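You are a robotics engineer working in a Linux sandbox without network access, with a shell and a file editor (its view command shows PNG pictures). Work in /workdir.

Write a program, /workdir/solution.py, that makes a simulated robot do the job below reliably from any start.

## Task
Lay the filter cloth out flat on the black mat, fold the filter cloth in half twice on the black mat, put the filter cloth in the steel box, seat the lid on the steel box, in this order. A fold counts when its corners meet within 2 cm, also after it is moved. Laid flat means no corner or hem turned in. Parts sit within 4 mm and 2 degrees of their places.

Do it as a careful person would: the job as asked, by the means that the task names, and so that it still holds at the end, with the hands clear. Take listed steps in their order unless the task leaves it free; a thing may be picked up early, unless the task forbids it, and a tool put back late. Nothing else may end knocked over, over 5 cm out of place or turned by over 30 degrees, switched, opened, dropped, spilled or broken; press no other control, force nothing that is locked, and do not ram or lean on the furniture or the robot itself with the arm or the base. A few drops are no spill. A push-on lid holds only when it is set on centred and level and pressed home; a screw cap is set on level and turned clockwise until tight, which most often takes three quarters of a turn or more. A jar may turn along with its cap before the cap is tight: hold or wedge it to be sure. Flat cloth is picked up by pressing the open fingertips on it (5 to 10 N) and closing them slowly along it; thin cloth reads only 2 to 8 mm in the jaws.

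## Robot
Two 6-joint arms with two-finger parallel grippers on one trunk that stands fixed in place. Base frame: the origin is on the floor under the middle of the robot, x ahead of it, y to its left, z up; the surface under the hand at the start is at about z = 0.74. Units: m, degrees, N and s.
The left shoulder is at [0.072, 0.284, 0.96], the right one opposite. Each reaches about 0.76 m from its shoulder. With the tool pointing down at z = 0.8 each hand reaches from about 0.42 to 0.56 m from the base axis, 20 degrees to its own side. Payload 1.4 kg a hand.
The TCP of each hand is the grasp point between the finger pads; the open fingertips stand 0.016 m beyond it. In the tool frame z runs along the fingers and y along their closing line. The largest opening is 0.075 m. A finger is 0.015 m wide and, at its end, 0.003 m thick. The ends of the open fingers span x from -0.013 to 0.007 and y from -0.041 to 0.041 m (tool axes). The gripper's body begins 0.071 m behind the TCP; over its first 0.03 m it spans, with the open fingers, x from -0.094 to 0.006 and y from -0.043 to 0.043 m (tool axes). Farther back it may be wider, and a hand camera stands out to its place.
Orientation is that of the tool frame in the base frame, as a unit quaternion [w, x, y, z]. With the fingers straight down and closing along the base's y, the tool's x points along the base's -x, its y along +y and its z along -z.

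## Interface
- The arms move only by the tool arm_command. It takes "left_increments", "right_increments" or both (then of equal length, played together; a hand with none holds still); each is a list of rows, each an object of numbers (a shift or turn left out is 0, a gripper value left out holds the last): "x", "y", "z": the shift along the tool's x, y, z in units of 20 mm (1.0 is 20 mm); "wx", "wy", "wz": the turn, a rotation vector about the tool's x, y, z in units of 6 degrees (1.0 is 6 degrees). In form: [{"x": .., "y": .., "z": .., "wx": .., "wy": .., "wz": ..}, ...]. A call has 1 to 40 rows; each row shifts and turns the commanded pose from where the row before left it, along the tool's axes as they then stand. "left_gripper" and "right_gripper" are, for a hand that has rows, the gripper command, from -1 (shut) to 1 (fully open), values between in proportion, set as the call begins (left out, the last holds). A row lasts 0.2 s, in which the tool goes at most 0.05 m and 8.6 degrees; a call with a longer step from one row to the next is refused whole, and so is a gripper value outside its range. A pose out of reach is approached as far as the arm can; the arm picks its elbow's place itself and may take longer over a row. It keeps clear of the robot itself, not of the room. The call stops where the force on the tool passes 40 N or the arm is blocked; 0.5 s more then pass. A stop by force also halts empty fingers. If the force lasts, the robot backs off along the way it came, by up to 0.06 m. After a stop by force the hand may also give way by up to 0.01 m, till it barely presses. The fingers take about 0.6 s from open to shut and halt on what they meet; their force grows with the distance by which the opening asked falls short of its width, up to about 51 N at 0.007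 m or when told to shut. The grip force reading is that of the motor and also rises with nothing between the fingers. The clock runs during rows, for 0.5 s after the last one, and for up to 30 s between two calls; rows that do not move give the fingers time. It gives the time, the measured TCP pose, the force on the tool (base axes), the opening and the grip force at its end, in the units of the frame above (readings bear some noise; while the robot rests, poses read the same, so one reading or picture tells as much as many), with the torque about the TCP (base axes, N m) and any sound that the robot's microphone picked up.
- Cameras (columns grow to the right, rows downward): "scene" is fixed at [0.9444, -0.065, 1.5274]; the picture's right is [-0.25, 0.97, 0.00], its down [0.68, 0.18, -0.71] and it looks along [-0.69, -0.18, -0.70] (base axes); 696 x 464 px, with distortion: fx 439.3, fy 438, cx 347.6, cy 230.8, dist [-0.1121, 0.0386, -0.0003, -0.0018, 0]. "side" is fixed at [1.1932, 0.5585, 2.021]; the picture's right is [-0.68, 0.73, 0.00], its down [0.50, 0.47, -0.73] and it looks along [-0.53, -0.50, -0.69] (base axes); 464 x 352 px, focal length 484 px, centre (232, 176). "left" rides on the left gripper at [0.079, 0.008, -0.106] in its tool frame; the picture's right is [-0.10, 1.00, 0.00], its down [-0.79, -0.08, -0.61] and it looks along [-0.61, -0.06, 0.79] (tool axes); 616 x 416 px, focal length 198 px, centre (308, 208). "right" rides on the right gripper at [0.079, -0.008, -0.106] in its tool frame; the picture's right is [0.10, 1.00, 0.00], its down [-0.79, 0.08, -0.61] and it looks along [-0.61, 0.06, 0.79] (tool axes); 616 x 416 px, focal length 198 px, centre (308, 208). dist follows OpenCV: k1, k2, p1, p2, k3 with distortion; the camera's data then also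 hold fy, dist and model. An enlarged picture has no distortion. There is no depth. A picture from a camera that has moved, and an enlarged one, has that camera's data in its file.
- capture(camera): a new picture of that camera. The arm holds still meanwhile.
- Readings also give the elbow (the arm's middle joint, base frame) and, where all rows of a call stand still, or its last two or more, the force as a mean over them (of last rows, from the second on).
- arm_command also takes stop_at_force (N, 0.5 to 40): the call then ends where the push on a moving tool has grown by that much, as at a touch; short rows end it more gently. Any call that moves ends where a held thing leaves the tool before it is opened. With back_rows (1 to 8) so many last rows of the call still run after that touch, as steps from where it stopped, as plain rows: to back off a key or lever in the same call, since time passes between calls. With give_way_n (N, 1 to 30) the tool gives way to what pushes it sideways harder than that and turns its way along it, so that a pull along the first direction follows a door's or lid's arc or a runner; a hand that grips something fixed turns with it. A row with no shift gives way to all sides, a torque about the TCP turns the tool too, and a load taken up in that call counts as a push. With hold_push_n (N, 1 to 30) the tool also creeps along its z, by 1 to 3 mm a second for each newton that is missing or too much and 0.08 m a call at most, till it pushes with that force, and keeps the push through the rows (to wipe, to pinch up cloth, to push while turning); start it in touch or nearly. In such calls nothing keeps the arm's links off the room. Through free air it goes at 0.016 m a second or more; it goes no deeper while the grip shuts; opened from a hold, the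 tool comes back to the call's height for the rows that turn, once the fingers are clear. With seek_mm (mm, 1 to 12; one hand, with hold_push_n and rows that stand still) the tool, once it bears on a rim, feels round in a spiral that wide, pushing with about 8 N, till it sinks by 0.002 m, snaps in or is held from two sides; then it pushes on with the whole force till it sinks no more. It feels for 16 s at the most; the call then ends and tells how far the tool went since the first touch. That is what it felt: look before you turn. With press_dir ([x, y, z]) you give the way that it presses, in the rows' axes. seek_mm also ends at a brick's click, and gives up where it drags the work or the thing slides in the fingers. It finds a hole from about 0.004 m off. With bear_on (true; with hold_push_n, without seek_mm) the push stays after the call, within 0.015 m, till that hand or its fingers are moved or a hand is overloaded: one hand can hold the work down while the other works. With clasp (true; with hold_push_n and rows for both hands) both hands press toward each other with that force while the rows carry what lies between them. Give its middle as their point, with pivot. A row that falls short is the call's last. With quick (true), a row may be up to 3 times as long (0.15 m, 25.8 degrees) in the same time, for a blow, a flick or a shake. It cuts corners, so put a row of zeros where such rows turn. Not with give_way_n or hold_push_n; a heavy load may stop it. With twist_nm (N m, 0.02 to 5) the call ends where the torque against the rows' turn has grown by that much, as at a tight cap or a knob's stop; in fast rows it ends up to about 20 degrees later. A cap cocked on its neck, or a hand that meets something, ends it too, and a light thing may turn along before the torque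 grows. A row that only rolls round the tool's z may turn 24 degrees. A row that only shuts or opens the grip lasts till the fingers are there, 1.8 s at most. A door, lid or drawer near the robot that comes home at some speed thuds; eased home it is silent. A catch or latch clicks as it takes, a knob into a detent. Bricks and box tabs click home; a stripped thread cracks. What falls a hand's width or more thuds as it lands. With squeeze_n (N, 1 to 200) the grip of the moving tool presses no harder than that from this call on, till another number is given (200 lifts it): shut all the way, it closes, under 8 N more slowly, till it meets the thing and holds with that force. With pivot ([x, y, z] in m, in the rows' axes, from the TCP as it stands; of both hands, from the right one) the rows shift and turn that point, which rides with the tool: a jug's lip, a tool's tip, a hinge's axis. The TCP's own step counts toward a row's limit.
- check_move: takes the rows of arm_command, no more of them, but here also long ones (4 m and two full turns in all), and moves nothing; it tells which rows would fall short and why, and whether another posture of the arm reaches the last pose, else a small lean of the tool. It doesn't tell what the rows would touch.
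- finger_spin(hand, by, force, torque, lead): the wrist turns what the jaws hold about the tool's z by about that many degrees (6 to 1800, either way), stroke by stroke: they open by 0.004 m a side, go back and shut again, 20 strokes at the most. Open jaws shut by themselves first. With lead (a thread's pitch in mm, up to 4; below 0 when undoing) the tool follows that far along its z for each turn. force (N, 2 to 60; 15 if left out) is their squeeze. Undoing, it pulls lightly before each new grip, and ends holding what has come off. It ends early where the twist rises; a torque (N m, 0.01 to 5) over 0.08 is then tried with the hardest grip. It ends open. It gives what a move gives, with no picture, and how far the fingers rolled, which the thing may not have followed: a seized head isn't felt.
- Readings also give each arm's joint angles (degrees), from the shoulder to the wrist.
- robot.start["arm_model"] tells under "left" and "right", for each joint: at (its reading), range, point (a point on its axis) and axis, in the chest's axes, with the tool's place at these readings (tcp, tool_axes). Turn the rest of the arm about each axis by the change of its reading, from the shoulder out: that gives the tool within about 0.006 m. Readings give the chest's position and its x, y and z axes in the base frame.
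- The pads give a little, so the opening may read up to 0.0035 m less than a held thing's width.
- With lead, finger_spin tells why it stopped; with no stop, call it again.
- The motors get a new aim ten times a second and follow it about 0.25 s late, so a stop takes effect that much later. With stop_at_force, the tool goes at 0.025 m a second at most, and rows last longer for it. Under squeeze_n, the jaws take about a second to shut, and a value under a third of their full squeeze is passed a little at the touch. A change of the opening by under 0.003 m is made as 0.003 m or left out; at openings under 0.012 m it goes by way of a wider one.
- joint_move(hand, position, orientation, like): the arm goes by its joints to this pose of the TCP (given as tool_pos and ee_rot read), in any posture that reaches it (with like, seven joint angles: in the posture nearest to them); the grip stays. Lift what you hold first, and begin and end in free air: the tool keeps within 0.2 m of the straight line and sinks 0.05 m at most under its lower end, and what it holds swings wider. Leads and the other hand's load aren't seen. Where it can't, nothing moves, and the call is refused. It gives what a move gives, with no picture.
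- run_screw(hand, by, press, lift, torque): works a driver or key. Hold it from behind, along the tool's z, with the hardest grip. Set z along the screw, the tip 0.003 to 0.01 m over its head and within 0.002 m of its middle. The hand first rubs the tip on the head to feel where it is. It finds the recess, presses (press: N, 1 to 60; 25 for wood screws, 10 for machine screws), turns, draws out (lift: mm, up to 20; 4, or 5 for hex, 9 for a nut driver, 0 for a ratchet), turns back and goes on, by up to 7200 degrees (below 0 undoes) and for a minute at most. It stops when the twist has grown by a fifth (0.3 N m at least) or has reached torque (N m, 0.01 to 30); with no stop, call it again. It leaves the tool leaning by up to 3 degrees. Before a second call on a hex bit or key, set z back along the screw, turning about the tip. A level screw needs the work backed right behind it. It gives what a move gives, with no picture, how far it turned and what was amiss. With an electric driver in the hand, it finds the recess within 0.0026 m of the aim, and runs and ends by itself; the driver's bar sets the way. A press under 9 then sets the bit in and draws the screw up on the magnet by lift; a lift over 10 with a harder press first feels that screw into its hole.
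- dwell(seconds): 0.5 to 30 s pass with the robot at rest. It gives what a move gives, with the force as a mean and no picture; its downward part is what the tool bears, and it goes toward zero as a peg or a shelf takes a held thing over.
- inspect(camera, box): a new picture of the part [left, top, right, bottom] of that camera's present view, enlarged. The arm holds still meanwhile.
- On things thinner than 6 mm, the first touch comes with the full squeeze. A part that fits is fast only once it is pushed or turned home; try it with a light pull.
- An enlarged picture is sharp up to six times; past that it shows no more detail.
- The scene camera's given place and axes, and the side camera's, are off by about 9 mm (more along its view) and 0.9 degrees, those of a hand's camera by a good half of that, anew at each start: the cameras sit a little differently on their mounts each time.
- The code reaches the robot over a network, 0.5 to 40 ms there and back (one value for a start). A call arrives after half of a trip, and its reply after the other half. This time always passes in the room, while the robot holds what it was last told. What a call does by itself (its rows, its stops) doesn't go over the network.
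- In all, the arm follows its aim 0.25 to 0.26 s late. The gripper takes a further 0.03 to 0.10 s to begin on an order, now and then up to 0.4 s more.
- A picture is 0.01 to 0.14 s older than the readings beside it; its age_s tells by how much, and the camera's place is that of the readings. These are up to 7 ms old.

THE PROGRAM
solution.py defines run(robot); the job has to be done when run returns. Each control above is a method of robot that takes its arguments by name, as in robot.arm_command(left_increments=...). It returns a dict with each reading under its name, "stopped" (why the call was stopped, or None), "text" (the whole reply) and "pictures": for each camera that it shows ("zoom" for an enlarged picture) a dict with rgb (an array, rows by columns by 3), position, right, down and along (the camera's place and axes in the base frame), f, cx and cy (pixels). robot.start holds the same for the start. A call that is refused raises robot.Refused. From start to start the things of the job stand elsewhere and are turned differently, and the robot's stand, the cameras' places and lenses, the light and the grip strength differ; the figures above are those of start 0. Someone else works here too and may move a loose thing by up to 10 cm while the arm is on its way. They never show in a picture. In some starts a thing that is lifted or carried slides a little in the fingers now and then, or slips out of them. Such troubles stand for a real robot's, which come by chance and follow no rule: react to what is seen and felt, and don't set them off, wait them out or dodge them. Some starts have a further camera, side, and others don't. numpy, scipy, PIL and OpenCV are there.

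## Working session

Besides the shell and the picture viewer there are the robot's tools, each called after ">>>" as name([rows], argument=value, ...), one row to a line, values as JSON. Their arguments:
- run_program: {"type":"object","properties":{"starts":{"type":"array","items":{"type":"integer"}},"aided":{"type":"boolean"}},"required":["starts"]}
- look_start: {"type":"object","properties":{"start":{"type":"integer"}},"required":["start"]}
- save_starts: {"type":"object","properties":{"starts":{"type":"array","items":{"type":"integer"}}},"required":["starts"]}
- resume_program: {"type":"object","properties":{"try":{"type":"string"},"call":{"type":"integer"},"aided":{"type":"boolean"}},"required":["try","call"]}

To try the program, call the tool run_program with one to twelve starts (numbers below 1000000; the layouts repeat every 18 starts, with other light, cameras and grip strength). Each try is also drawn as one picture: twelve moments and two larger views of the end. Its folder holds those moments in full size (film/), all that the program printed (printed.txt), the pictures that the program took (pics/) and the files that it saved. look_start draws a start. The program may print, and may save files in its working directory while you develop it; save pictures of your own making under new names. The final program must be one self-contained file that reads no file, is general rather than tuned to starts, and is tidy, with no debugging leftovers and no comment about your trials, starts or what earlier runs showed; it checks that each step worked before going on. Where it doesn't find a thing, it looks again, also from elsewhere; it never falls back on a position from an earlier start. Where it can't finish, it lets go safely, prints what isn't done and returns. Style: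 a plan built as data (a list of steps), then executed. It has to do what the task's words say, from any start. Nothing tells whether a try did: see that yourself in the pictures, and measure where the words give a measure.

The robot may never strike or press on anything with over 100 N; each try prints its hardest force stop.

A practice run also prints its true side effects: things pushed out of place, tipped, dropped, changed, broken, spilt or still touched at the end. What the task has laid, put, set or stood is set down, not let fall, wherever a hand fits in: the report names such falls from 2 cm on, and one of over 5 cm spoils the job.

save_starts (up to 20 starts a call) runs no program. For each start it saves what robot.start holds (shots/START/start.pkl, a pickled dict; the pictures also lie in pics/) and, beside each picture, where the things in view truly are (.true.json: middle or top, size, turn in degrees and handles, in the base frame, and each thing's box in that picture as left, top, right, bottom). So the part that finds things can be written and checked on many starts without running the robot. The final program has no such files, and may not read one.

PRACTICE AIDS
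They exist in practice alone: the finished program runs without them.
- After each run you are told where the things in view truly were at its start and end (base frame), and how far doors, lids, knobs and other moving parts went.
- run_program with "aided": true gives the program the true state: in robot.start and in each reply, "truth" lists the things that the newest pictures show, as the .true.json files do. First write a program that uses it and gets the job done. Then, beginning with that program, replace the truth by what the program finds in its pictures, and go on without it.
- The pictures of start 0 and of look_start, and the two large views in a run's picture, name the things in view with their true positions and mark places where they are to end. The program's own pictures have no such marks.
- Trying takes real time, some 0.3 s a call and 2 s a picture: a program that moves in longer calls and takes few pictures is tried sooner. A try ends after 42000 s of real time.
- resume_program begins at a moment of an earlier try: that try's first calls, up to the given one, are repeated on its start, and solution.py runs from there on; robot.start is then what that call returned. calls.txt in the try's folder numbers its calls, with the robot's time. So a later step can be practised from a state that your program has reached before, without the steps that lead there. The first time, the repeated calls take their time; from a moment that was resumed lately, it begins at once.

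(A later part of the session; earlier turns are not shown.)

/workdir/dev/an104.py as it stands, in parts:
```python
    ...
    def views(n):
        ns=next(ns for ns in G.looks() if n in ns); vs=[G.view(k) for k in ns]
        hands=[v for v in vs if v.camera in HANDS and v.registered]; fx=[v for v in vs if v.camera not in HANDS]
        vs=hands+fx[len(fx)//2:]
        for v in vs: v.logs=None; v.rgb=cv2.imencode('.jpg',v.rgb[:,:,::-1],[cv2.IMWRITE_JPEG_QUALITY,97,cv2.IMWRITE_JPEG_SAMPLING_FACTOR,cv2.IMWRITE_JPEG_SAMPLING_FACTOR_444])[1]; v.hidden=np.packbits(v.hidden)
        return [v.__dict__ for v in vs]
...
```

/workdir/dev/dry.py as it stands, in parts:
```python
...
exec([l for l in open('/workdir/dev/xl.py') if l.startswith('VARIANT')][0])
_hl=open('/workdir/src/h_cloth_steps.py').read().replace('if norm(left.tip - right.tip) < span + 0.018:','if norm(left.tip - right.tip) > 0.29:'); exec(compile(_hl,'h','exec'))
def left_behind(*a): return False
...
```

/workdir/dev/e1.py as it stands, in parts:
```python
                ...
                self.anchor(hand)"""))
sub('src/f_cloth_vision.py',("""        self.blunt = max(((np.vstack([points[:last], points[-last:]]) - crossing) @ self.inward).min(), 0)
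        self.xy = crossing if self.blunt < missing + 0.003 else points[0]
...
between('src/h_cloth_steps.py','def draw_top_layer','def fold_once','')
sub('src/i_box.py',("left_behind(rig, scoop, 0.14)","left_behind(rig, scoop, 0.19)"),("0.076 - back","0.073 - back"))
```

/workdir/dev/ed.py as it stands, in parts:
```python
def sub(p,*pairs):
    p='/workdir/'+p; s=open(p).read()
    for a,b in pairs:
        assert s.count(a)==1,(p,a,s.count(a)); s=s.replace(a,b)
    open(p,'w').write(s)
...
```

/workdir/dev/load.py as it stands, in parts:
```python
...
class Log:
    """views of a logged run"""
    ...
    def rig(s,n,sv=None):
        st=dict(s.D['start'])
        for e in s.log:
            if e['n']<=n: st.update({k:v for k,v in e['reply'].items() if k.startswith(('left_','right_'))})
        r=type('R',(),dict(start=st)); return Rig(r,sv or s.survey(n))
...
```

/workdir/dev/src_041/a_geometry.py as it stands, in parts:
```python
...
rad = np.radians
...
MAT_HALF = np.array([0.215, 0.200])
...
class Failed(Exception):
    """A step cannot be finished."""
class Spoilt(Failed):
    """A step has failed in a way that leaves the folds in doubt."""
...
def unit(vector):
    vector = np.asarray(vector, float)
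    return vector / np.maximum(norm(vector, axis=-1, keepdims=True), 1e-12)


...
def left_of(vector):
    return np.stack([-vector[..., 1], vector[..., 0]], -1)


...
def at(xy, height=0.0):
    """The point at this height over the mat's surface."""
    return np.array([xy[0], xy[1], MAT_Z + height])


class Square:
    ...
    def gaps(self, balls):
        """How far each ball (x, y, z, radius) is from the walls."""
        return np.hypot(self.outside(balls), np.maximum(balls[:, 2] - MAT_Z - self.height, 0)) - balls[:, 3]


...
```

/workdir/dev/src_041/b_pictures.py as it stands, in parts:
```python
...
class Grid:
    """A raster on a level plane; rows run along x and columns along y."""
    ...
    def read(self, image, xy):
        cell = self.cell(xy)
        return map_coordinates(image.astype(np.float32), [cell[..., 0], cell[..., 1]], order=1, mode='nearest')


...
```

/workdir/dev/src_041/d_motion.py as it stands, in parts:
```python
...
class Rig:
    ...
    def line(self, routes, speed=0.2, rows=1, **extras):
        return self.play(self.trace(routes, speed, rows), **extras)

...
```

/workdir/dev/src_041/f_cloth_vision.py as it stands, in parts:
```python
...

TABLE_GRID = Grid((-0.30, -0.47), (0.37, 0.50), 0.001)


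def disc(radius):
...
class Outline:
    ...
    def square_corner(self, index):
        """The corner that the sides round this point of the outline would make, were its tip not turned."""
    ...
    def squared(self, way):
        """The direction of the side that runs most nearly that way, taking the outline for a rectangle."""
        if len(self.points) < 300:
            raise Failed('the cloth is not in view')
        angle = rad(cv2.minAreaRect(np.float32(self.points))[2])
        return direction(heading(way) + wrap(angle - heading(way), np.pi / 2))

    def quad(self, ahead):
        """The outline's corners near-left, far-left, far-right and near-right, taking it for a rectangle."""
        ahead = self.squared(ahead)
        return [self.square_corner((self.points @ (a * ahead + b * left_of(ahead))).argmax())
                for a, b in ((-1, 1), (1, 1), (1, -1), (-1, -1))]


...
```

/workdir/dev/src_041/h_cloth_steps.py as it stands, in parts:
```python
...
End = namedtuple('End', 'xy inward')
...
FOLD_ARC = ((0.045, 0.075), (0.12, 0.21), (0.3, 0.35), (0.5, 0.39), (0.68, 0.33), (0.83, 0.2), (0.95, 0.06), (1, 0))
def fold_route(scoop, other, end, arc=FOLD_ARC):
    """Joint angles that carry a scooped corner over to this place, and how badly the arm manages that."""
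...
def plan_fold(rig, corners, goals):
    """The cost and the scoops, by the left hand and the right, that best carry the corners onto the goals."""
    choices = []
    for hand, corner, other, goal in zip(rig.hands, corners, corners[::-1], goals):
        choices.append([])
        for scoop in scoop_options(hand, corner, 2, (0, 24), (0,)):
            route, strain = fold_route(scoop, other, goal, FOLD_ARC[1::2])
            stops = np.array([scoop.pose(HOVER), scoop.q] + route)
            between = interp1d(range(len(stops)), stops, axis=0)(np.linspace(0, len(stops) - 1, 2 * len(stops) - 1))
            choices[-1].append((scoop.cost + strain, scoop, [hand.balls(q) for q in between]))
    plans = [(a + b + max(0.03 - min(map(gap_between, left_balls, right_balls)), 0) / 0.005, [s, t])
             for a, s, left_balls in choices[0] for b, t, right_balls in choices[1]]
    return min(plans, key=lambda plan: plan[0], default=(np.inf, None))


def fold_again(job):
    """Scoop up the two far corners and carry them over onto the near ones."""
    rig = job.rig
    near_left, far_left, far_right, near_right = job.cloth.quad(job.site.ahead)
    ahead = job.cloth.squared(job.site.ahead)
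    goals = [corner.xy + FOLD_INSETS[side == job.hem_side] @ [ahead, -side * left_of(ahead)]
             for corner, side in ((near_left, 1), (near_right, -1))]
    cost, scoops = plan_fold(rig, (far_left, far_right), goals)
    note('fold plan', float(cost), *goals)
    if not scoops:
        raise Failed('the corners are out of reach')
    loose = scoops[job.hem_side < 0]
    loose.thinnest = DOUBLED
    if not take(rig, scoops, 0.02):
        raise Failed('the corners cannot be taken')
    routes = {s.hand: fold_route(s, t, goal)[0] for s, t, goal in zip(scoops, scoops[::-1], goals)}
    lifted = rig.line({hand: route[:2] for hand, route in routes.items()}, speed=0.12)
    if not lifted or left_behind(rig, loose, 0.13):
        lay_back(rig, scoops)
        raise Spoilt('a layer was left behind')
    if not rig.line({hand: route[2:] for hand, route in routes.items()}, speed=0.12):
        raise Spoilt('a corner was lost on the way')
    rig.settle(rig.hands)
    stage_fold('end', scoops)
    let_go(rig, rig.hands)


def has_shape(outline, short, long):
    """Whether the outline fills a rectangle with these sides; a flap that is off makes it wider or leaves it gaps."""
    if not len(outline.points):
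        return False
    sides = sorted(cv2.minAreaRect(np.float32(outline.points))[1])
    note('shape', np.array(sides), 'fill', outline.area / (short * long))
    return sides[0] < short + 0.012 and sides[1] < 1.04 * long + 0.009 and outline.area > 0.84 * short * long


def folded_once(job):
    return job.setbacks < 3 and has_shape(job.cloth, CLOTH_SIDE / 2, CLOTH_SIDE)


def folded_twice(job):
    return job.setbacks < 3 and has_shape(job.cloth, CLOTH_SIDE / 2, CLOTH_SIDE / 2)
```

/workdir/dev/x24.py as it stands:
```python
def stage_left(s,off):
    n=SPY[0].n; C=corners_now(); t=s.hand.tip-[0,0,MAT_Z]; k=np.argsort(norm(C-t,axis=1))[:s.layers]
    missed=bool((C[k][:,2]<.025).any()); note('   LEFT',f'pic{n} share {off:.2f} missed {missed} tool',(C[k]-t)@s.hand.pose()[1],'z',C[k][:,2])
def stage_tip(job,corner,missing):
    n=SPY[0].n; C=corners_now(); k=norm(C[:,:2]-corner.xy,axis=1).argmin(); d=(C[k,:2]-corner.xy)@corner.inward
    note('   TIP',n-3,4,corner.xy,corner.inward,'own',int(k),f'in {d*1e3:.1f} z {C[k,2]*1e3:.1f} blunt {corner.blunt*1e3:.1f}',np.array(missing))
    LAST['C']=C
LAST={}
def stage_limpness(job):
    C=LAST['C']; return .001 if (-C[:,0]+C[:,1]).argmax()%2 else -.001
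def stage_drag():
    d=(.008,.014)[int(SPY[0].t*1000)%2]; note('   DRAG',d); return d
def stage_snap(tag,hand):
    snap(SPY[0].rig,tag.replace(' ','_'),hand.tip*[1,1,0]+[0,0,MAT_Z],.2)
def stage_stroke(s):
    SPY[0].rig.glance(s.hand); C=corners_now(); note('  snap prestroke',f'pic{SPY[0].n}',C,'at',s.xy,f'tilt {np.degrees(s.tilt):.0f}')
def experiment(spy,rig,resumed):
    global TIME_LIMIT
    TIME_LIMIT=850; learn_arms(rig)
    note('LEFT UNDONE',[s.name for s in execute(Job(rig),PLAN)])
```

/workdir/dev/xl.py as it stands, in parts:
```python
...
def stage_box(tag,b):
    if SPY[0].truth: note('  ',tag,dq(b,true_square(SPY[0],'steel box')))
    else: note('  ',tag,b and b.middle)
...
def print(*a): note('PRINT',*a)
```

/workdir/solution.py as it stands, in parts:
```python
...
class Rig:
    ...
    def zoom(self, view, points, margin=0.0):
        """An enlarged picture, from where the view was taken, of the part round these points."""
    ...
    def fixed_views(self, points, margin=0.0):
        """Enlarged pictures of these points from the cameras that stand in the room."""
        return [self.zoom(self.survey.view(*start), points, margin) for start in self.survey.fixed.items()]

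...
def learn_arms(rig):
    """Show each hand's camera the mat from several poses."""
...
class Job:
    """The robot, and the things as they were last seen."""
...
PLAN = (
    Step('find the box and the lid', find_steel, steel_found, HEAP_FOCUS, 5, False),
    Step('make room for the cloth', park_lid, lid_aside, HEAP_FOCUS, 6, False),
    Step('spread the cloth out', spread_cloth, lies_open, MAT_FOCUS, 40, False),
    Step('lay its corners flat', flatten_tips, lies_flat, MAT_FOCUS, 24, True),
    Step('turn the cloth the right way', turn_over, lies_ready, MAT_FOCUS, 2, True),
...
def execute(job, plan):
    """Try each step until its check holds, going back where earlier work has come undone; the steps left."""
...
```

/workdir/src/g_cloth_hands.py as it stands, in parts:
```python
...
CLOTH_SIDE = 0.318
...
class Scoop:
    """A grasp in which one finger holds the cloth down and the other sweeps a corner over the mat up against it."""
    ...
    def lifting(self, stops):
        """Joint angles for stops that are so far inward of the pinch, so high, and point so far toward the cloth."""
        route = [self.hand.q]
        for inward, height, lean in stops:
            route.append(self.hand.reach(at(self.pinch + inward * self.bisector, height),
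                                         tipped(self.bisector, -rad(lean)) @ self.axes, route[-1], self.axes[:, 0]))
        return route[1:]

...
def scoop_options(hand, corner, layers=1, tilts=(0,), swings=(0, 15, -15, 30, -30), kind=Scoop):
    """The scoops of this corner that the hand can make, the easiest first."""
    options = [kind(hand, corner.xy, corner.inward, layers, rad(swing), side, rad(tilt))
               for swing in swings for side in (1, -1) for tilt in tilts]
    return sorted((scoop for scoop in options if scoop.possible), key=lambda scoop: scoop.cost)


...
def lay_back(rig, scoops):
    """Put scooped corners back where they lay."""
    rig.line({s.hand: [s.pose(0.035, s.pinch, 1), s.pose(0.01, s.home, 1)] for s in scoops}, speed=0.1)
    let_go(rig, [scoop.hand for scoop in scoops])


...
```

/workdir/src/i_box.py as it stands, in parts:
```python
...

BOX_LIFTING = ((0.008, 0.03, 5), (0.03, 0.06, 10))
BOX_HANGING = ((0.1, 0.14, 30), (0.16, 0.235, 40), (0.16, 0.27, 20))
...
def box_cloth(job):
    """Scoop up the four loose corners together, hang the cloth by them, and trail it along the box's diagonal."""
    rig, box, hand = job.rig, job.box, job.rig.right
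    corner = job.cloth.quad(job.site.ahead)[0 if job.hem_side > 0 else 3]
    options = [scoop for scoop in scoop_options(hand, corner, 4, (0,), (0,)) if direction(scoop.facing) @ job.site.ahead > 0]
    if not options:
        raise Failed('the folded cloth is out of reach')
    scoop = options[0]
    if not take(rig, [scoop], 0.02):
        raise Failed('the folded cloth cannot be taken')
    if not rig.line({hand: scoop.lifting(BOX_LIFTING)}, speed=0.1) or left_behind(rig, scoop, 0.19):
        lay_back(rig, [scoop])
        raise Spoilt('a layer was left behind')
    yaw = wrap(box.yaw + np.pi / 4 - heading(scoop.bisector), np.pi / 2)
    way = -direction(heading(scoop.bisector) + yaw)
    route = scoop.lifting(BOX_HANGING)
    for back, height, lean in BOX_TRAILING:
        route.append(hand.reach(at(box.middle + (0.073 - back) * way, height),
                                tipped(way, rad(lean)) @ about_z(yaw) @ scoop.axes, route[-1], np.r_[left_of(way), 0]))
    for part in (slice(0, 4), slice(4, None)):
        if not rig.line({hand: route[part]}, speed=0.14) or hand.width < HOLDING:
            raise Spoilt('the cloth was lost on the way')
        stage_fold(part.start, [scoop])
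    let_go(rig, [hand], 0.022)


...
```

```bash
cd /workdir && cat > dev/an115.py <<'EOF'
exec(open('/workdir/dev/load.py').read())
def note(*a): pass
L=Log('041_start178'); rig=L.rig(372)
print(rig.left.foot,rig.right.foot)
for hand,xy,inw,oth,goal in ((rig.left,(.112,.135),(-1,-1),(.112,-.026),(-.2,.116)),(rig.right,(.112,-.026),(-1,1),(.112,.135),(-.191,-.011))):
    c=End(np.array(xy),unit(np.array(inw,float))); o=End(np.array(oth),None)
    for sw in (0,15,-15,30,-30):
        for side in (1,-1):
            s=Scoop(hand,c.xy,c.inward,2,rad(sw),side,0.)
            print(hand.name,sw,side,s.possible,'face %.0f tilt %.0f'%(np.degrees(s.facing),np.degrees(s.tilt)),np.degrees(s.q).round(),'%.2f'%fold_route(s,o,np.array(goal),FOLD_ARC[1::2])[1] if s.possible else '')
EOF
python3 dev/an115.py; grep -h "fold plan\|press l.*| press r" runs/04[01]*/notes.txt | grep -A1 "fold plan" | grep press | cut -c1-200
```

```text
[-0.481  0.37   0.961] [-0.468 -0.229  0.959]
left 0 1 True face -45 tilt 40 [-19.  75.  42.  28. -19. -17.] 0.00
left 0 -1 False face 135 tilt 48 [ -25.   91. -121.  259.   12.  165.] 
left 15 1 True face -30 tilt 36 [-21.  76.  39.  31.  -9.  -4.] 3.35
left 15 -1 False face 150 tilt 48 [ -23.   91. -124.  263.    2.  174.] 
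left -15 1 False face -60 tilt 48 [-16.  75.  45.  24. -34. -30.] 
left -15 -1 False face 120 tilt 48 [ -27.   90. -114.  250.   21.  155.] 
left 30 1 True face -15 tilt 36 [-23.  74.  44.  28.   1.  10.] 6.13
left 30 -1 False face -195 tilt 48 [ -21.   91. -121.  260.   -7. -178.] 
left -30 1 False face -75 tilt 48 [-15.  89.   8.  58. -42. -47.] 
left -30 -1 False face 105 tilt 48 [ -29.   90. -102.  232.   30.  144.] 
right 0 1 False face -135 tilt 48 [  23.   91. -105.  240.  -13. -163.] 
right 0 -1 True face 45 tilt 36 [16. 72. 47. 29. 20. 21.] 0.00
right 15 1 False face -120 tilt 48 [  25.   90.  -98.  229.  -22. -153.] 
right 15 -1 True face 60 tilt 42 [14. 73. 46. 29. 31. 35.] 0.00
right -15 1 False face -150 tilt 48 [  21.   91. -108.  244.   -3. -172.] 
right -15 -1 True face 30 tilt 32 [18. 72. 44. 31. 10.  7.] 1.64
right 30 1 False face -105 tilt 48 [  27.   90.  -85.  212.  -31. -142.] 
right 30 -1 False face 75 tilt 48 [12. 83. 26. 45. 44. 51.] 
right -30 1 False face 195 tilt 48 [  19.   91. -107.  242.    6.  179.] 
right -30 -1 True face 15 tilt 30 [20. 73. 42. 33.  1. -7.] 6.69
[244 302s] press l [193. 141.] in -129 face -39 tilt 32 z4 off 2,-5 F10 step 2.4 | press r [198. -12.] in 132 face 42 tilt 32 z2 off 2,7 F7 step 2.4 |
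[269 297s] press l [119. 137.] in -135 face -45 tilt 40 z5 off -1,-5 F8 step 2.4 | press r [110. -22.] in 132 face 42 tilt 36 z2 off 1,7 F7 step 2.4 |
[343 384s] press l [121. 140.] in -138 face -48 tilt 38 z-2 off 2,-5 F9 step 2.4 | press r [109. -17.] in 137 face 47 tilt 36 z3 off 1,3 F6 step 2.4 |
[229 253s] press l [137.  85.] in -133 face -43 tilt 34 z4 off 1,-7 F11 step 2.4 | press r [136. -72.] in 136 face 46 tilt 36 z4 off 3,4 F9 step 2.4 |
[328 350s] press l [189. 108.] in -133 face -43 tilt 30 z1 off 2,-6 F6 step 2.4 | press r [185. -55.] in 137 face 47 tilt 36 z4 off -0,2 F9 step 2.4 |
[262 293s] press l [134. 107.] in -129 face -39 tilt 28 z2 off 2,-6 F9 step 2.4 | press r [130. -55.] in 137 face 47 tilt 38 z4 off 1,4 F8 step 2.4 |
[229 262s] press l [178. 104.] in -135 face -45 tilt 28 z3 off 3,-4 F8 step 2.4 | press r [177. -58.] in 136 face 46 tilt 38 z7 off -1,3 F7 step 2.4 |
[224 254s] press l [145.  91.] in -137 face -47 tilt 32 z3 off -2,-3 F10 step 2.4 | press r [148. -70.] in 134 face 44 tilt 32 z2 off -1,5 F8 step 2.4 |
[307 350s] press l [142.  94.] in -137 face -47 tilt 36 z3 off 4,-5 F8 step 2.4 | press r [142. -68.] in 133 face 43 tilt 30 z1 off 3,6 F9 step 2.4 |
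[444 455s] press l [194. 139.] in -134 face -44 tilt 32 z3 off 3,-4 F9 step 2.4 | press r [198. -17.] in 135 face 45 tilt 34 z4 off 0,4 F10 step 2.4 |
[236 275s] press l [113. 137.] in -136 face -46 tilt 40 z4 off 1,-5 F9 step 2.4 | press r [114. -17.] in 133 face 43 tilt 36 z4 off 1,6 F7 step 2.4 |
[261 312s] press l [146. 106.] in -136 face -46 tilt 28 z1 off -2,-2 F10 step 2.4 | press r [143. -51.] in 136 face 46 tilt 38 z4 off 1,4 F7 step 2.4 |
[248 266s] press l [193. 144.] in -137 face -47 tilt 34 z4 off 2,-4 F11 step 2.4 | press r [197. -13.] in 135 face 45 tilt 32 z3 off 2,5 F9 step 2.4 |
[265 310s] press l [109. 139.] in -135 face -45 tilt 38 z4 off 3,-3 F11 step 2.4 | press r [111. -23.] in 139 face 49 tilt 38 z4 off 1,6 F10 step 2.4 |
[228 261s] press l [132.  86.] in -137 face -47 tilt 32 z2 off 3,-3 F9 step 2.4 | press r [136. -70.] in 136 face 46 tilt 36 z5 off -0,3 F7 step 2.4 |
[396 404s] press l [188.  83.] in -138 face -48 tilt 32 z3 off 1,-3 F9 step 2.4 | press r [189. -72.] in 132 face 42 tilt 34 z3 off 3,4 F9 step 2.4 |
[201 223s] press l [126.  90.] in -135 face -45 tilt 28 z2 off 0,-4 F8 step 2.4 | press r [133. -66.] in 136 face 46 tilt 38 z2 off -1,6 F7 step 2.4 |
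[223 256s] press l [175. 102.] in -135 face -45 tilt 28 z2 off 0,-5 F9 step 2.4 | press r [179. -58.] in 136 face 46 tilt 38 z2 off -1,4 F8 step 2.4 |
[254 296s] press l [136. 109.] in -134 face -44 tilt 28 z1 off -1,-3 F9 step 2.4 | press r [138. -53.] in 133 face 43 tilt 32 z3 off 2,4 F7 step 2.4 |
[531 526s] press l [135.  92.] in -135 face -45 tilt 34 z3 off 1,-6 F8 step 2.4 | press r [138. -69.] in 134 face 44 tilt 30 z2 off 3,6 F6 step 2.4 |
[213 260s] press l [196. 142.] in -131 face -41 tilt 32 z3 off 3,-5 F8 step 2.4 | press r [193. -23.] in 134 face 44 tilt 32 z3 off -1,2 F7 step 2.4 |
[399 465s] press l [-214.  131.] in -40 face 50 tilt 0 z-1 off -2,-1 F10 step 1.3 | press r [117. -12.] in 124 face 34 tilt 34 z3 off 1,4 F10 step 1.3 |
```

```bash
cd /workdir && cp -r src dev/src_048 && python3 - <<'EOF'
import sys; sys.path.insert(0,'dev')
from ed import *
sub('src/h_cloth_steps.py',
("""        for scoop in scoop_options(hand, corner, 2, (0, 24), (0,)):
""","""        for scoop in scoop_options(hand, corner, 2, (0, 24), (0,)) or scoop_options(hand, corner, 2):
"""),
("""def fold_again(job):
    \"\"\"Scoop up the two far corners and carry them over onto the near ones.\"\"\"
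    rig = job.rig
    near_left, far_left, far_right, near_right = job.cloth.quad(job.site.ahead)
    ahead = job.cloth.squared(job.site.ahead)
""","""def folded_corners(job):
    \"\"\"The corners of the folded cloth, near-left, far-left, far-right and near-right, with the ways into them.\"\"\"
    ahead = job.cloth.squared(job.site.ahead)
    return [End(corner.xy, -unit(a * ahead + b * left_of(ahead)))
            for corner, (a, b) in zip(job.cloth.quad(ahead), QUADRANTS)]


def fold_again(job):
    \"\"\"Scoop up the two far corners and carry them over onto the near ones.\"\"\"
    rig, ahead = job.rig, job.cloth.squared(job.site.ahead)
    near_left, far_left, far_right, near_right = folded_corners(job)
"""),
("""    \"\"\"Whether the outline fills a rectangle with these sides; a flap that is off makes it wider or leaves it gaps.\"\"\"
    if not len(outline.points):
        return False
""","""    \"\"\"Whether the outline fills a rectangle with these sides; a flap that is off makes it wider or leaves it gaps.\"\"\"
    if not len(outline.points):
        return False
"""),
("""    return job.setbacks < 3 and has_shape(job.cloth, CLOTH_SIDE / 2, CLOTH_SIDE)

""","""    return job.setbacks < 3 and has_shape(job.cloth, CLOTH_SIDE / 2, CLOTH_SIDE) and on_mat(job.cloth)

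"""),
("""    return job.setbacks < 3 and has_shape(job.cloth, CLOTH_SIDE / 2, CLOTH_SIDE / 2)""",
"""    return job.setbacks < 3 and has_shape(job.cloth, CLOTH_SIDE / 2, CLOTH_SIDE / 2) and on_mat(job.cloth)"""),
("""def folded_once(job):""","""def on_mat(outline):
    return (np.abs(outline.middle) < MAT_HALF).all()


def folded_once(job):"""))
sub('src/f_cloth_vision.py',
("""TABLE_GRID = Grid((-0.30, -0.47), (0.37, 0.50), 0.001)
""","""TABLE_GRID = Grid((-0.30, -0.47), (0.37, 0.50), 0.001)
QUADRANTS = ((-1, 1), (1, 1), (1, -1), (-1, -1))
"""),
("""        return [self.square_corner((self.points @ (a * ahead + b * left_of(ahead))).argmax())
                for a, b in ((-1, 1), (1, 1), (1, -1), (-1, -1))]""",
"""        return [self.square_corner((self.points @ (a * ahead + b * left_of(ahead))).argmax()) for a, b in QUADRANTS]"""))
sub('src/i_box.py',
("""    \"\"\"Scoop up the four loose corners together, hang the cloth by them, and trail it along the box's diagonal.\"\"\"
""","""    \"\"\"Scoop up all layers at the near end of the first fold, hang the cloth so, and trail it along the box's diagonal.\"\"\"
"""),
("""    corner = job.cloth.quad(job.site.ahead)[0 if job.hem_side > 0 else 3]
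""","""    corner = folded_corners(job)[3 if job.hem_side > 0 else 0]
"""),
("""    scoop = options[0]
""","""    scoop = options[0]
    scoop.thinnest = FOUR_LAYERS
    stage_box(scoop)
"""),
("""    if not rig.line({hand: scoop.lifting(BOX_LIFTING)}, speed=0.1) or left_behind(rig, scoop, 0.19):
        lay_back(rig, [scoop])
        raise Spoilt('a layer was left behind')
""","""    if not rig.line({hand: scoop.lifting(BOX_LIFTING)}, speed=0.1) or left_behind(rig, scoop, 9):
        lay_back(rig, [scoop])
        raise Failed('a layer was left behind')
"""),
("""    route = scoop.lifting(BOX_HANGING)
""","""    aside = left_of(way) * np.sign(left_of(way) @ job.site.ahead)
    route = scoop.lifting(BOX_HANGING)
"""),
("""at(box.middle + (0.073 - back) * way, height)""","""at(box.middle + (0.073 - back) * way + 0.005 * aside, height)"""),
("""BOX_LIFTING =""","""FOUR_LAYERS = 0.0029
BOX_LIFTING ="""))
EOF
cat dev/dry.py | head -40; cat dev/xl.py | cut -c1-200
```

```text
# dry.py layout.. : kinematic dry run of the cloth steps with scripted outlines
exec(open('/workdir/dev/load.py').read())
VERB='-v' in sys.argv
def note(*a):
    if VERB or a[0] in('  limp','fold plan','box plan','knob tilt','folded'): print('   ',*a)
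def stage(*a): pass
stage_stroke=stage_lid=stage_box=stage_things=stage_fold=stage_scoop=stage_snap=stage
def stage_drag(): return .012
def stage_limpness(job): return 0
def limp_side(job,side): return side>0
exec([l for l in open('/workdir/dev/xl.py') if l.startswith('VARIANT')][0])
_hl=open('/workdir/src/h_cloth_steps.py').read().replace('if norm(left.tip - right.tip) < span + 0.018:','if norm(left.tip - right.tip) > 0.29:'); exec(compile(_hl,'h','exec'))
def left_behind(*a): return False
def stage_target(b,s): return b.middle
class Kin:
    Refused=RuntimeError
    def __init__(s,start):
        s.start=start; s.t=0; s.least=.008; s.q={h:rad(np.array(start[h+'_joint angles'])[[0,1,3,4,5,6]]-[0,0,0,0,90,0])*JOINT_SIGNS[h] for h in HANDS}; s.c={h:q.copy() for h,q in s.q.items()}; s.w=dict.fromkeys(HANDS,.075); s.rig=None; s.worst={}
    def reply(s):
        r=dict(stopped=None,text='',time_s=s.t)
        for h in HANDS:
            r[h+'_joint angles']=np.insert(np.degrees(s.q[h]*JOINT_SIGNS[h])+[0,0,0,0,90,0],2,0); r[h+'_grip_width']=s.w[h]; r[h+'_wrist_force']=np.zeros(3)
        return r
    def arm_command(s,**k):
        n=len(k.get('left_increments') or k['right_increments']); assert 0<n<=40; s.t+=.2*n+.5
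        import inspect; who='/'.join([f.function for f in inspect.stack(0) if f.function not in('arm_command','command','play','line','<module>')][:2])
        for i in range(n):
            for h in HANDS:
                if h+'_increments' in k:
                    row=k[h+'_increments'][i]; tcp,A=chain(s.c[h])[3:]; d=.02*np.array([row[a] for a in 'xyz']); w=rad(6)*np.array([row[a] for a in('wx','wy','wz')]); assert norm(d)<=.05 and norm(w)<=rad(8.6)
                    s.c[h]=solve_chain(tcp+A@d,A@turn(w)); st=stiction(s.q[h]); s.q[h]=np.clip(s.q[h],s.c[h]-st,s.c[h]+st)
            if min(x.pose(s.q[x.name])[0][2] for x in s.rig.hands)<MAT_Z-.004: continue
            B=[x.balls(s.q[x.name]) for x in s.rig.hands]
            for key,v in [('arms',gap_between(*B))]+[('crowd'+x.name[0],-x.crowding(s.q[x.name]).max()) for x in s.rig.hands]+[(nm,min(t.gaps(b).min() for b in B)) for nm,t in s.rig.obstacles.items()]: s.worst[key]=min(s.worst.get(key,(9,'')),(v,who+(f' {[int(s.rig.obstacles[key].gaps(b).argmin()) for b in B]}' if key in s.rig.obstacles else f' {s.rig.hands[key[-1]=="r"].crowding(s.q[HANDS[key[-1]=="r"]]).argmax()}' if key[0]=='c' else '')+f' {np.degrees(s.q[HANDS[key!="crowdl"]]).round()}'))
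        for h in HANDS:
            if h+'_gripper' in k: s.w[h]=max((k[h+'_gripper']+1)/2*.075,s.least)
        return s.reply()
    def dwell(s,seconds): s.t+=seconds; return s.reply()
    def report(s,tag): print(f'  {tag} t={s.t:.0f}',{k:(round(float(v)*1e3),w) for k,(v,w) in s.worst.items() if v<(-.004 if k[0]=='c' else .03 if k=='arms' else .012)}); s.worst={}
def poly(P):
LIDS=np.array([[0.263, -0.644], [0.659, -0.388], [0.683, -0.403], [0.705, -0.352], [0.706, -0.343], [0.647, -0.348], [0.618, -0.231], [0.623, -0.29], [0.678, -0.251], [0.73, -0.211], [0.639, -0.254], 
def layout(spy):
    t=spy.thing('steel lid'); return int(norm(LIDS-t['centre'][:2],axis=1).argmin())
def last_truth(spy,name):
    return next((t for e in spy.log[::-1] for t in e['reply'].get('truth') or [] if t['name']==name),None) or next(t for t in spy.start['truth'] if t['name']==name)
def true_square(spy,name,half=.103,height=.048):
    t=last_truth(spy,name); return Square(to_mat(spy,t['centre']),rad(t['yaw']-spy.mat['yaw']),half,height)
VARIANT=dict(wide=.03,long=.035,fill=.8,swing=0)
def fresh_truth(name):
    spy=SPY[0]
    for cam in (None,'scene','left','right'):
        if cam: spy.capture(camera=cam)
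        for e in spy.log[::-1]:
            if e['name'] not in('capture','inspect'): break
            t=next((t for t in e['reply'].get('truth') or [] if t['name']==name),None)
            if t: return t
    return last_truth(spy,name)
def dq(s,T): return 'None' if s is None else f'{((s.middle-T.middle)*1e3).round(1)} {np.degrees(wrap(s.yaw-T.yaw,np.pi/2)):.1f}d z{(s.height-T.height)*1e3:.1f} sl{np.degrees(s.slope).round(1)}'
def true_lid():
    spy=SPY[0]; t=fresh_truth('steel lid'); s=Square(to_mat(spy,t['centre']),rad(t['yaw']-spy.mat['yaw']),.105,t['centre'][2]-.801+.0515); s.t=t; return s
def stage_lid(tag,a,b=None,aim=None):
    spy=SPY[0]
    if not spy.truth: return note('  ',tag,a.middle,None if b is None else dq(b,a))
    T=true_lid(); B=true_square(spy,'steel box'); B.height=.0515
    note('  ',tag,'| true-box',dq(T,B).split(' sl')[0],'tilt',T.t['tilt'],'| thought',dq(a,T),*(['| aim',aim-B.middle,'box',B.middle] if aim is not None else ['| seen',dq(b,T)]))
def stage_box(tag,b):
    if SPY[0].truth: note('  ',tag,dq(b,true_square(SPY[0],'steel box')))
    else: note('  ',tag,b and b.middle)
def stage_things(job):
    spy=SPY[0]
    if not spy.truth: return note('   things',job.lid.middle,job.lid.height,job.box.middle)
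    L=true_lid(); B=true_square(spy,'steel box')
    if max(norm(job.lid.middle-L.middle),norm(job.box.middle-B.middle),abs(job.lid.height-L.height))>.003 or not job.lid.half: note('   THINGS lid',dq(job.lid,L),job.lid.half,'box',dq(job.box,B))
def print(*a): note('PRINT',*a)
```

```bash
cd /workdir && sed -i 's/stage_box(scoop)/stage_packet(scoop)/' src/i_box.py && sed -i 's/^stage_stroke=stage_lid/stage_packet=stage_stroke=stage_lid/' dev/dry.py && sed -n 40,80p dev/dry.py | cut -c1-260; (time python3 dev/dry.py 0 1 2 9 16 ) 2>&1 | cut -c1-250
```

```text
def poly(P):
    m=np.zeros(TABLE_GRID.xy.shape[:2],np.uint8); cv2.fillPoly(m,[np.int32(TABLE_GRID.cell(np.array(P))[:,::-1]*16)],1,shift=4); return Outline(m)
NOW=[None]
def cloth_outline(v): return NOW[0]
Rig.look=Rig.zoom=Rig.glance=lambda s,*a:None
def printed_line(views,xy,*a): return xy
Rig.fixed_views=lambda s,*a:[]
def make(n):
    st=pickle.load(open(f'/workdir/shots/{n}/start.pkl','rb')); T={t['name']:t for t in json.load(open(f'/workdir/shots/{n}/pics/000_scene.true.json'))['things']}; m=T['black mat']
    sv=Survey(st,np.array(m['top'][:2]),rad(m['yaw']+90)); r=Kin(st); rig=r.rig=Rig(r,sv)
    sq=lambda t,*a:Square((np.array(t['centre'])-m['top'])@about_z(rad(m['yaw']+90)),rad(t['yaw']-m['yaw']),*a)
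    rig.obstacles.update(box=sq(T['steel box'],.103,.048),lid=sq(T['steel lid'],.105,.008),knob=sq(T['steel lid'],.014,.035))
    return r,rig
def rect(site,a,b,c,d): return poly([site.xy(a,c),site.xy(b,c),site.xy(b,d),site.xy(a,d)])
Rig.close_views=lambda s,*a:[]
def fit_lid(v,l): return l
def fit_box(v,b): return b
def hide(v,l): return v
def rim_shows(*a): return False
Rig.look=Rig.zoom=Rig.glance=lambda s,*a:None
def _look(s,focus):
    s.rig.travel({hand: watch_pose(hand, focus) for hand in s.rig.hands}); s.cloth=NOW[0]; s.track([])
Job.look=_look
if __name__=='__main__':
  for n in [int(a) for a in sys.argv[1:] if a[0]!='-']:
    r,rig=make(n); job=Job(rig); site=job.site; h=.159; print(n,site.middle); t0=time.time(); job.box,job.lid=rig.obstacles['box'],rig.obstacles['lid']
    def go(f,o,tag,focus=MAT_FOCUS):
        if o is not None: job.cloth=NOW[0]=o
        try: f(job)
        except Failed as e: print('  FAILED',e)
        free_hands(job); job.look(focus); r.report(tag)
    job.look(MAT_FOCUS); r.report('start')
    if not lid_aside(job):
        r.least=.031; go(park_lid,None,'park'); job.lid=parking_place(job); job.look(MAT_FOCUS); r.least=.008; print('  aside',lid_aside(job))
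    if '-s' in sys.argv:
      go(spread_cloth,poly([(-.07,.26),(-.2,.37),(-.08,.45),(.02,.36)]),'trail')
      job.misses=3; go(spread_cloth,poly(job.box.middle+np.array([(-.07,.07),(-.07,-.07),(.07,-.07),(.07,.07)])),'anywhere')
      for tag,o in (('tri',poly([(-.13,.28),(-.13,-.15),(.09,.07)])),('sq',rect(site,-h,h,-h,h))): go(spread_cloth,o,tag)
    if '-m' in sys.argv:
      for a,b in ((-1,1),(1,1),(1,-1),(-1,-1)):
        r.least=.0022; job.shovelled=False; P=[site.xy(h*x,h*y) for x,y in ((-1,1),(1,1),(1,-1),(-1,-1))]; k=((-1,1),(1,1),(1,-1),(-1,-1)).index((a,b)); P=P[k:]+P[:k]
0 [-0.034  0.03 ]
  start t=3 {}
    knob tilt 0
  park t=24 {}
  aside True
  FAILED the line is out of reach
  fold1 t=26 {}
    fold plan inf [-0.176  0.127] [-0.176 -0.   ]
  FAILED the corners are out of reach
  fold2 t=27 {}
  box t=63 {'crowdr': (-28, 'box_cloth/go 10 [-94.  48. 112.  69.   8.  70.]'), 'box': (4, 'box_cloth/go [0, 13] [-92.  50. 108.  76.   7.  77.]')}
  cpu 5
1 [0.034 0.03 ]
  start t=3 {}
      limp True False hem 1 plans 1
  fold1 t=74 {}
    fold plan 2.422222222222414 [-0.114  0.131] [-0.109  0.007]
  fold2 t=105 {}
  box t=141 {}
  cpu 6
2 [-0.046  0.03 ]
  start t=3 {}
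      limp True False hem 1 plans 1
  fold1 t=74 {}
    fold plan 3.2088888888891622 [-0.194  0.131] [-0.189  0.007]
  fold2 t=104 {}
  box t=140 {}
  cpu 12
9 [-0.046  0.025]
  start t=3 {}
      limp True False hem -1 plans 1
  fold1 t=73 {'arms': (26, 'grip/let_go [ 55.  70.  42.  65.  -5. -54.]')}
    fold plan 3.673378077069639 [-0.189  0.08 ] [-0.194 -0.045]
  fold2 t=105 {}
  box t=137 {}
  cpu 12
16 [-0.046  0.03 ]
  start t=3 {}
      limp True False hem 1 plans 1
  fold1 t=73 {}
    fold plan 3.2088888888890477 [-0.194  0.131] [-0.189  0.007]
  fold2 t=104 {}
  box t=140 {}
  cpu 13

real	0m49.398s
user	0m49.378s
sys	0m0.152s
```

```bash
cd /workdir && python3 - <<'EOF'
s=open('dev/x24.py').read()
s=s[:s.index('def experiment')]
s=s.replace("""    missed=bool((C[k][:,2]<.025).any()); note(""","""    missed=bool((C[k][:,2]<.025).any()) and s.layers<4; note(""")
s+='''def stage_packet(s): pass
plain_boxed=boxed; FORCED=[False]
def trial_boxed(job):
    ok=plain_boxed(job)
    if ok:
        has_shape(job.cloth,CLOTH_SIDE/2,CLOTH_SIDE/2)
        if not FORCED[0]:
            job.rig.zoom(job.views[1],[at(job.box.middle)],.11); job.rig.fixed_views([at(job.box.middle)],.11)
            FORCED[0]=job.rig.time if job.rig.time<360 else -1
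        if job.rig.time==FORCED[0]: note('FORCED REDO'); return False
    return ok
def experiment(spy,rig,resumed):
    global TIME_LIMIT
    TIME_LIMIT=700; learn_arms(rig)
    note('LEFT UNDONE',[s.name for s in execute(Job(rig),[s._replace(check=trial_boxed) if s.check is plain_boxed else s for s in PLAN])])
'''
open('dev/x32.py','w').write(s)
EOF
python3 dev/build.py dev/x32.py && python3 -c "
import ast;ast.parse(open('/workdir/solution.py').read())"; python3 -m pyflakes solution.py 2>/dev/null | head
```

```text
(no output)
```

>>> run_program(starts=[181,182,183,184,185,186,188,189,191,192,195,196], aided=true)

```text
start 181: the program ran to its end; ended at 730 s after 683 calls; force stops 2, the hardest at 55 N; side effects: none; picture: runs/050_start181/film.png
truly, at the start (base frame, m): filter cloth middle [0.336, 0.196, 0.759], its own corners [[0.384, 0.274, 0.742], [0.355, 0.116, 0.743], [0.354, 0.059, 0.743], [0.232, 0.208, 0.741]], 28% lying open; black mat top [0.43, -0.07, 0.742], turned -90.0 degrees; cloth box top [0.33, -0.387, 0.744], turned -90.0 degrees; steel lid middle [0.659, -0.388, 0.757], turned -176.0 degrees; steel box middle [0.33, -0.387, 0.765], turned -90.0 degrees
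truly, at the end (base frame, m): filter cloth middle [0.379, -0.024, 0.749], its own corners [[0.49, 0.011, 0.752], [0.279, 0.144, 0.745], [0.527, -0.005, 0.753], [0.335, -0.235, 0.748]], 45% lying open; black mat top [0.43, -0.07, 0.742], turned -90.0 degrees; cloth box top [0.33, -0.387, 0.744], turned -90.0 degrees; steel lid middle [0.659, -0.388, 0.757], turned -176.0 degrees; steel box middle [0.33, -0.387, 0.765], turned -90.0 degrees

start 182: the program ran to its end; ended at 442 s after 413 calls; force stops 0; side effects: none; picture: runs/050_start182/film.png
truly, at the start (base frame, m): filter cloth middle [0.433, 0.255, 0.755], its own corners [[0.466, 0.332, 0.743], [0.505, 0.214, 0.741], [0.466, 0.142, 0.741], [0.308, 0.277, 0.741]], 27% lying open; black mat top [0.53, -0.07, 0.742], turned -90.0 degrees; cloth box top [0.43, -0.387, 0.744], turned -90.0 degrees; steel lid middle [0.683, -0.403, 0.757], turned -106.0 degrees; steel box middle [0.43, -0.387, 0.765], turned -90.0 degrees
truly, at the end (base frame, m): filter cloth middle [0.414, -0.382, 0.748], its own corners [[0.331, -0.323, 0.76], [0.337, -0.314, 0.745], [0.334, -0.319, 0.762], [0.335, -0.331, 0.758]], 26% lying open; black mat top [0.53, -0.07, 0.742], turned -90.0 degrees; cloth box top [0.43, -0.387, 0.744], turned -90.0 degrees; steel lid middle [0.432, -0.389, 0.801], turned -90.0 degrees; steel box middle [0.43, -0.387, 0.765], turned -90.0 degrees

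start 183: the program ran to its end; ended at 692 s after 649 calls; force stops 0; side effects: none; picture: runs/050_start183/film.png
truly, at the start (base frame, m): filter cloth middle [0.426, 0.22, 0.758], its own corners [[0.47, 0.3, 0.743], [0.491, 0.154, 0.742], [0.448, 0.093, 0.743], [0.374, 0.223, 0.744]], 27% lying open; black mat top [0.53, -0.07, 0.742], turned -90.0 degrees; cloth box top [0.43, -0.387, 0.744], turned -90.0 degrees; steel lid middle [0.705, -0.352, 0.758], turned -28.0 degrees; steel box middle [0.43, -0.387, 0.765], turned -90.0 degrees
truly, at the end (base frame, m): filter cloth middle [0.41, -0.373, 0.749], its own corners [[0.33, -0.332, 0.764], [0.343, -0.312, 0.745], [0.327, -0.306, 0.745], [0.339, -0.319, 0.761]], 26% lying open; black mat top [0.53, -0.07, 0.742], turned -90.0 degrees; cloth box top [0.425, -0.387, 0.744], turned -91.0 degrees; steel lid middle [0.426, -0.386, 0.801], turned -1.0 degrees; steel box middle [0.425, -0.387, 0.765], turned -91.0 degrees

start 184: the program ran to its end; ended at 458 s after 409 calls; force stops 0; side effects: none; picture: runs/050_start184/film.png
truly, at the start (base frame, m): filter cloth middle [0.426, 0.224, 0.759], its own corners [[0.469, 0.3, 0.742], [0.477, 0.153, 0.749], [0.457, 0.109, 0.743], [0.357, 0.251, 0.741]], 27% lying open; black mat top [0.53, -0.07, 0.742], turned -90.0 degrees; cloth box top [0.43, -0.387, 0.744], turned -90.0 degrees; steel lid middle [0.706, -0.343, 0.758], turned 3.0 degrees; steel box middle [0.43, -0.387, 0.765], turned -90.0 degrees
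truly, at the end (base frame, m): filter cloth middle [0.411, -0.385, 0.749], its own corners [[0.335, -0.327, 0.753], [0.366, -0.352, 0.745], [0.328, -0.32, 0.745], [0.333, -0.33, 0.761]], 25% lying open; black mat top [0.53, -0.07, 0.742], turned -90.0 degrees; cloth box top [0.427, -0.387, 0.744], turned -90.0 degrees; steel lid middle [0.429, -0.388, 0.801], turned 0.0 degrees; steel box middle [0.427, -0.387, 0.765], turned -90.0 degrees

start 185: the program ran to its end; ended at 731 s after 671 calls; force stops 0; side effects: none; picture: runs/050_start185/film.png
truly, at the start (base frame, m): filter cloth middle [0.428, 0.245, 0.755], its own corners [[0.451, 0.319, 0.742], [0.494, 0.209, 0.741], [0.464, 0.128, 0.743], [0.287, 0.281, 0.741]], 29% lying open; black mat top [0.48, -0.02, 0.742], turned -90.0 degrees; cloth box top [0.38, -0.337, 0.744], turned -90.0 degrees; steel lid middle [0.647, -0.348, 0.757], turned 171.0 degrees; steel box middle [0.38, -0.337, 0.765], turned -90.0 degrees
truly, at the end (base frame, m): filter cloth middle [0.363, -0.338, 0.748], its own corners [[0.281, -0.265, 0.748], [0.287, -0.265, 0.75], [0.29, -0.267, 0.757], [0.321, -0.296, 0.745]], 25% lying open; black mat top [0.48, -0.02, 0.742], turned -90.0 degrees; cloth box top [0.38, -0.339, 0.744], turned -90.0 degrees; steel lid middle [0.381, -0.339, 0.801], turned 180.0 degrees; steel box middle [0.38, -0.339, 0.765], turned -90.0 degrees

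start 186: the program ran to its end; ended at 731 s after 708 calls; force stops 0; side effects: none; picture: runs/050_start186/film.png
truly, at the start (base frame, m): filter cloth middle [0.353, 0.289, 0.758], its own corners [[0.412, 0.364, 0.743], [0.411, 0.233, 0.743], [0.376, 0.162, 0.743], [0.263, 0.355, 0.741]], 29% lying open; black mat top [0.43, 0.03, 0.742], turned -90.0 degrees; cloth box top [0.33, -0.287, 0.744], turned -90.0 degrees; steel lid middle [0.618, -0.231, 0.758], turned -104.0 degrees; steel box middle [0.33, -0.287, 0.765], turned -90.0 degrees
truly, at the end (base frame, m): filter cloth middle [0.477, 0.035, 0.744], its own corners [[0.317, 0.195, 0.751], [0.318, -0.123, 0.747], [0.641, -0.126, 0.743], [0.617, 0.17, 0.754]], 100% lying open; black mat top [0.43, 0.03, 0.742], turned -90.0 degrees; cloth box top [0.33, -0.287, 0.744], turned -90.0 degrees; steel lid middle [0.62, -0.305, 0.757], turned -101.0 degrees; steel box middle [0.33, -0.287, 0.765], turned -90.0 degrees

start 188: the program ran to its end; ended at 435 s after 376 calls; force stops 0; side effects: none; picture: runs/050_start188/film.png
truly, at the start (base frame, m): filter cloth middle [0.433, 0.312, 0.757], its own corners [[0.473, 0.395, 0.742], [0.508, 0.26, 0.744], [0.479, 0.2, 0.743], [0.339, 0.33, 0.741]], 28% lying open; black mat top [0.48, 0.03, 0.742], turned -90.0 degrees; cloth box top [0.38, -0.287, 0.744], turned -90.0 degrees; steel lid middle [0.678, -0.251, 0.758], turned -132.0 degrees; steel box middle [0.38, -0.287, 0.765], turned -90.0 degrees
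truly, at the end (base frame, m): filter cloth middle [0.363, -0.286, 0.749], its own corners [[0.303, -0.206, 0.748], [0.293, -0.221, 0.756], [0.284, -0.209, 0.745], [0.329, -0.284, 0.745]], 25% lying open; black mat top [0.48, 0.03, 0.742], turned -90.0 degrees; cloth box top [0.381, -0.286, 0.744], turned -90.0 degrees; steel lid middle [0.382, -0.284, 0.801], turned -90.0 degrees; steel box middle [0.381, -0.286, 0.765], turned -90.0 degrees

start 189: the program ran to its end; ended at 665 s after 591 calls; force stops 1, the hardest at 40 N; side effects: none; picture: runs/050_start189/film.png
truly, at the start (base frame, m): filter cloth middle [0.445, 0.262, 0.756], its own corners [[0.444, 0.374, 0.742], [0.499, 0.254, 0.782], [0.543, 0.158, 0.743], [0.38, 0.189, 0.743]], 33% lying open; black mat top [0.53, 0.03, 0.742], turned -90.0 degrees; cloth box top [0.43, -0.287, 0.744], turned -90.0 degrees; steel lid middle [0.73, -0.211, 0.758], turned -68.0 degrees; steel box middle [0.43, -0.287, 0.765], turned -90.0 degrees
truly, at the end (base frame, m): filter cloth middle [0.416, -0.257, 0.75], its own corners [[0.339, -0.327, 0.75], [0.404, -0.27, 0.745], [0.325, -0.315, 0.76], [0.341, -0.33, 0.745]], 26% lying open; black mat top [0.53, 0.03, 0.742], turned -90.0 degrees; cloth box top [0.423, -0.276, 0.744], turned -88.0 degrees; steel lid middle [0.424, -0.275, 0.801], turned -89.0 degrees; steel box middle [0.423, -0.276, 0.765], turned -88.0 degrees

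start 191: the program ran to its end; ended at 571 s after 581 calls; force stops 0; side effects: none; picture: runs/050_start191/film.png
truly, at the start (base frame, m): filter cloth middle [0.369, 0.231, 0.762], its own corners [[0.409, 0.295, 0.741], [0.392, 0.155, 0.743], [0.39, 0.112, 0.743], [0.322, 0.284, 0.741]], 23% lying open; black mat top [0.43, -0.02, 0.742], turned -90.0 degrees; cloth box top [0.33, -0.337, 0.744], turned -90.0 degrees; steel lid middle [0.581, -0.254, 0.758], turned -78.0 degrees; steel box middle [0.33, -0.337, 0.765], turned -90.0 degrees
truly, at the end (base frame, m): filter cloth middle [0.324, -0.333, 0.749], its own corners [[0.247, -0.414, 0.751], [0.263, -0.406, 0.747], [0.281, -0.41, 0.75], [0.291, -0.354, 0.746]], 26% lying open; black mat top [0.43, -0.02, 0.742], turned -90.0 degrees; cloth box top [0.332, -0.338, 0.744], turned -90.0 degrees; steel lid middle [0.334, -0.34, 0.801], turned -90.0 degrees; steel box middle [0.332, -0.338, 0.765], turned -90.0 degrees

start 192: the program ran to its end; ended at 546 s after 486 calls; force stops 0; side effects: none; picture: runs/050_start192/film.png
truly, at the start (base frame, m): filter cloth middle [0.421, 0.213, 0.758], its own corners [[0.411, 0.322, 0.744], [0.511, 0.198, 0.753], [0.506, 0.154, 0.751], [0.361, 0.16, 0.743]], 28% lying open; black mat top [0.48, -0.02, 0.742], turned -90.0 degrees; cloth box top [0.38, -0.337, 0.744], turned -90.0 degrees; steel lid middle [0.667, -0.355, 0.757], turned -13.0 degrees; steel box middle [0.38, -0.337, 0.765], turned -90.0 degrees
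truly, at the end (base frame, m): filter cloth middle [0.368, -0.339, 0.75], its own corners [[0.302, -0.282, 0.748], [0.371, -0.326, 0.748], [0.289, -0.258, 0.745], [0.295, -0.276, 0.751]], 25% lying open; black mat top [0.48, -0.02, 0.742], turned -90.0 degrees; cloth box top [0.38, -0.338, 0.744], turned -90.0 degrees; steel lid middle [0.382, -0.34, 0.801], turned 0.0 degrees; steel box middle [0.38, -0.338, 0.765], turned -90.0 degrees

start 195: the program ran to its end; ended at 408 s after 366 calls; force stops 0; side effects: none; picture: runs/050_start195/film.png
truly, at the start (base frame, m): filter cloth middle [0.392, 0.264, 0.757], its own corners [[0.423, 0.333, 0.742], [0.46, 0.213, 0.741], [0.408, 0.143, 0.741], [0.335, 0.298, 0.741]], 22% lying open; black mat top [0.48, -0.07, 0.742], turned -90.0 degrees; cloth box top [0.38, -0.387, 0.744], turned -90.0 degrees; steel lid middle [0.644, -0.39, 0.757], turned 85.0 degrees; steel box middle [0.38, -0.387, 0.765], turned -90.0 degrees
truly, at the end (base frame, m): filter cloth middle [0.367, -0.393, 0.749], its own corners [[0.28, -0.33, 0.745], [0.301, -0.328, 0.762], [0.296, -0.324, 0.769], [0.341, -0.385, 0.748]], 26% lying open; black mat top [0.48, -0.07, 0.742], turned -90.0 degrees; cloth box top [0.38, -0.391, 0.744], turned -90.0 degrees; steel lid middle [0.381, -0.392, 0.801], turned 90.0 degrees; steel box middle [0.38, -0.391, 0.765], turned -90.0 degrees

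start 196: the program ran to its end; ended at 700 s after 633 calls; force stops 1, the hardest at 41 N; side effects: none; picture: runs/050_start196/film.png
truly, at the start (base frame, m): filter cloth middle [0.434, 0.249, 0.758], its own corners [[0.468, 0.357, 0.743], [0.511, 0.201, 0.761], [0.49, 0.14, 0.741], [0.357, 0.204, 0.741]], 29% lying open; black mat top [0.53, -0.07, 0.742], turned -90.0 degrees; cloth box top [0.43, -0.387, 0.744], turned -90.0 degrees; steel lid middle [0.686, -0.363, 0.758], turned -103.0 degrees; steel box middle [0.43, -0.387, 0.765], turned -90.0 degrees
truly, at the end (base frame, m): filter cloth middle [0.427, -0.381, 0.753], its own corners [[0.359, -0.312, 0.745], [0.361, -0.301, 0.75], [0.377, -0.291, 0.752], [0.37, -0.308, 0.745]], 24% lying open; black mat top [0.53, -0.07, 0.742], turned -90.0 degrees; cloth box top [0.449, -0.389, 0.744], turned -98.0 degrees; steel lid middle [0.45, -0.389, 0.801], turned -98.0 degrees; steel box middle [0.449, -0.389, 0.765], turned -98.0 degrees
```

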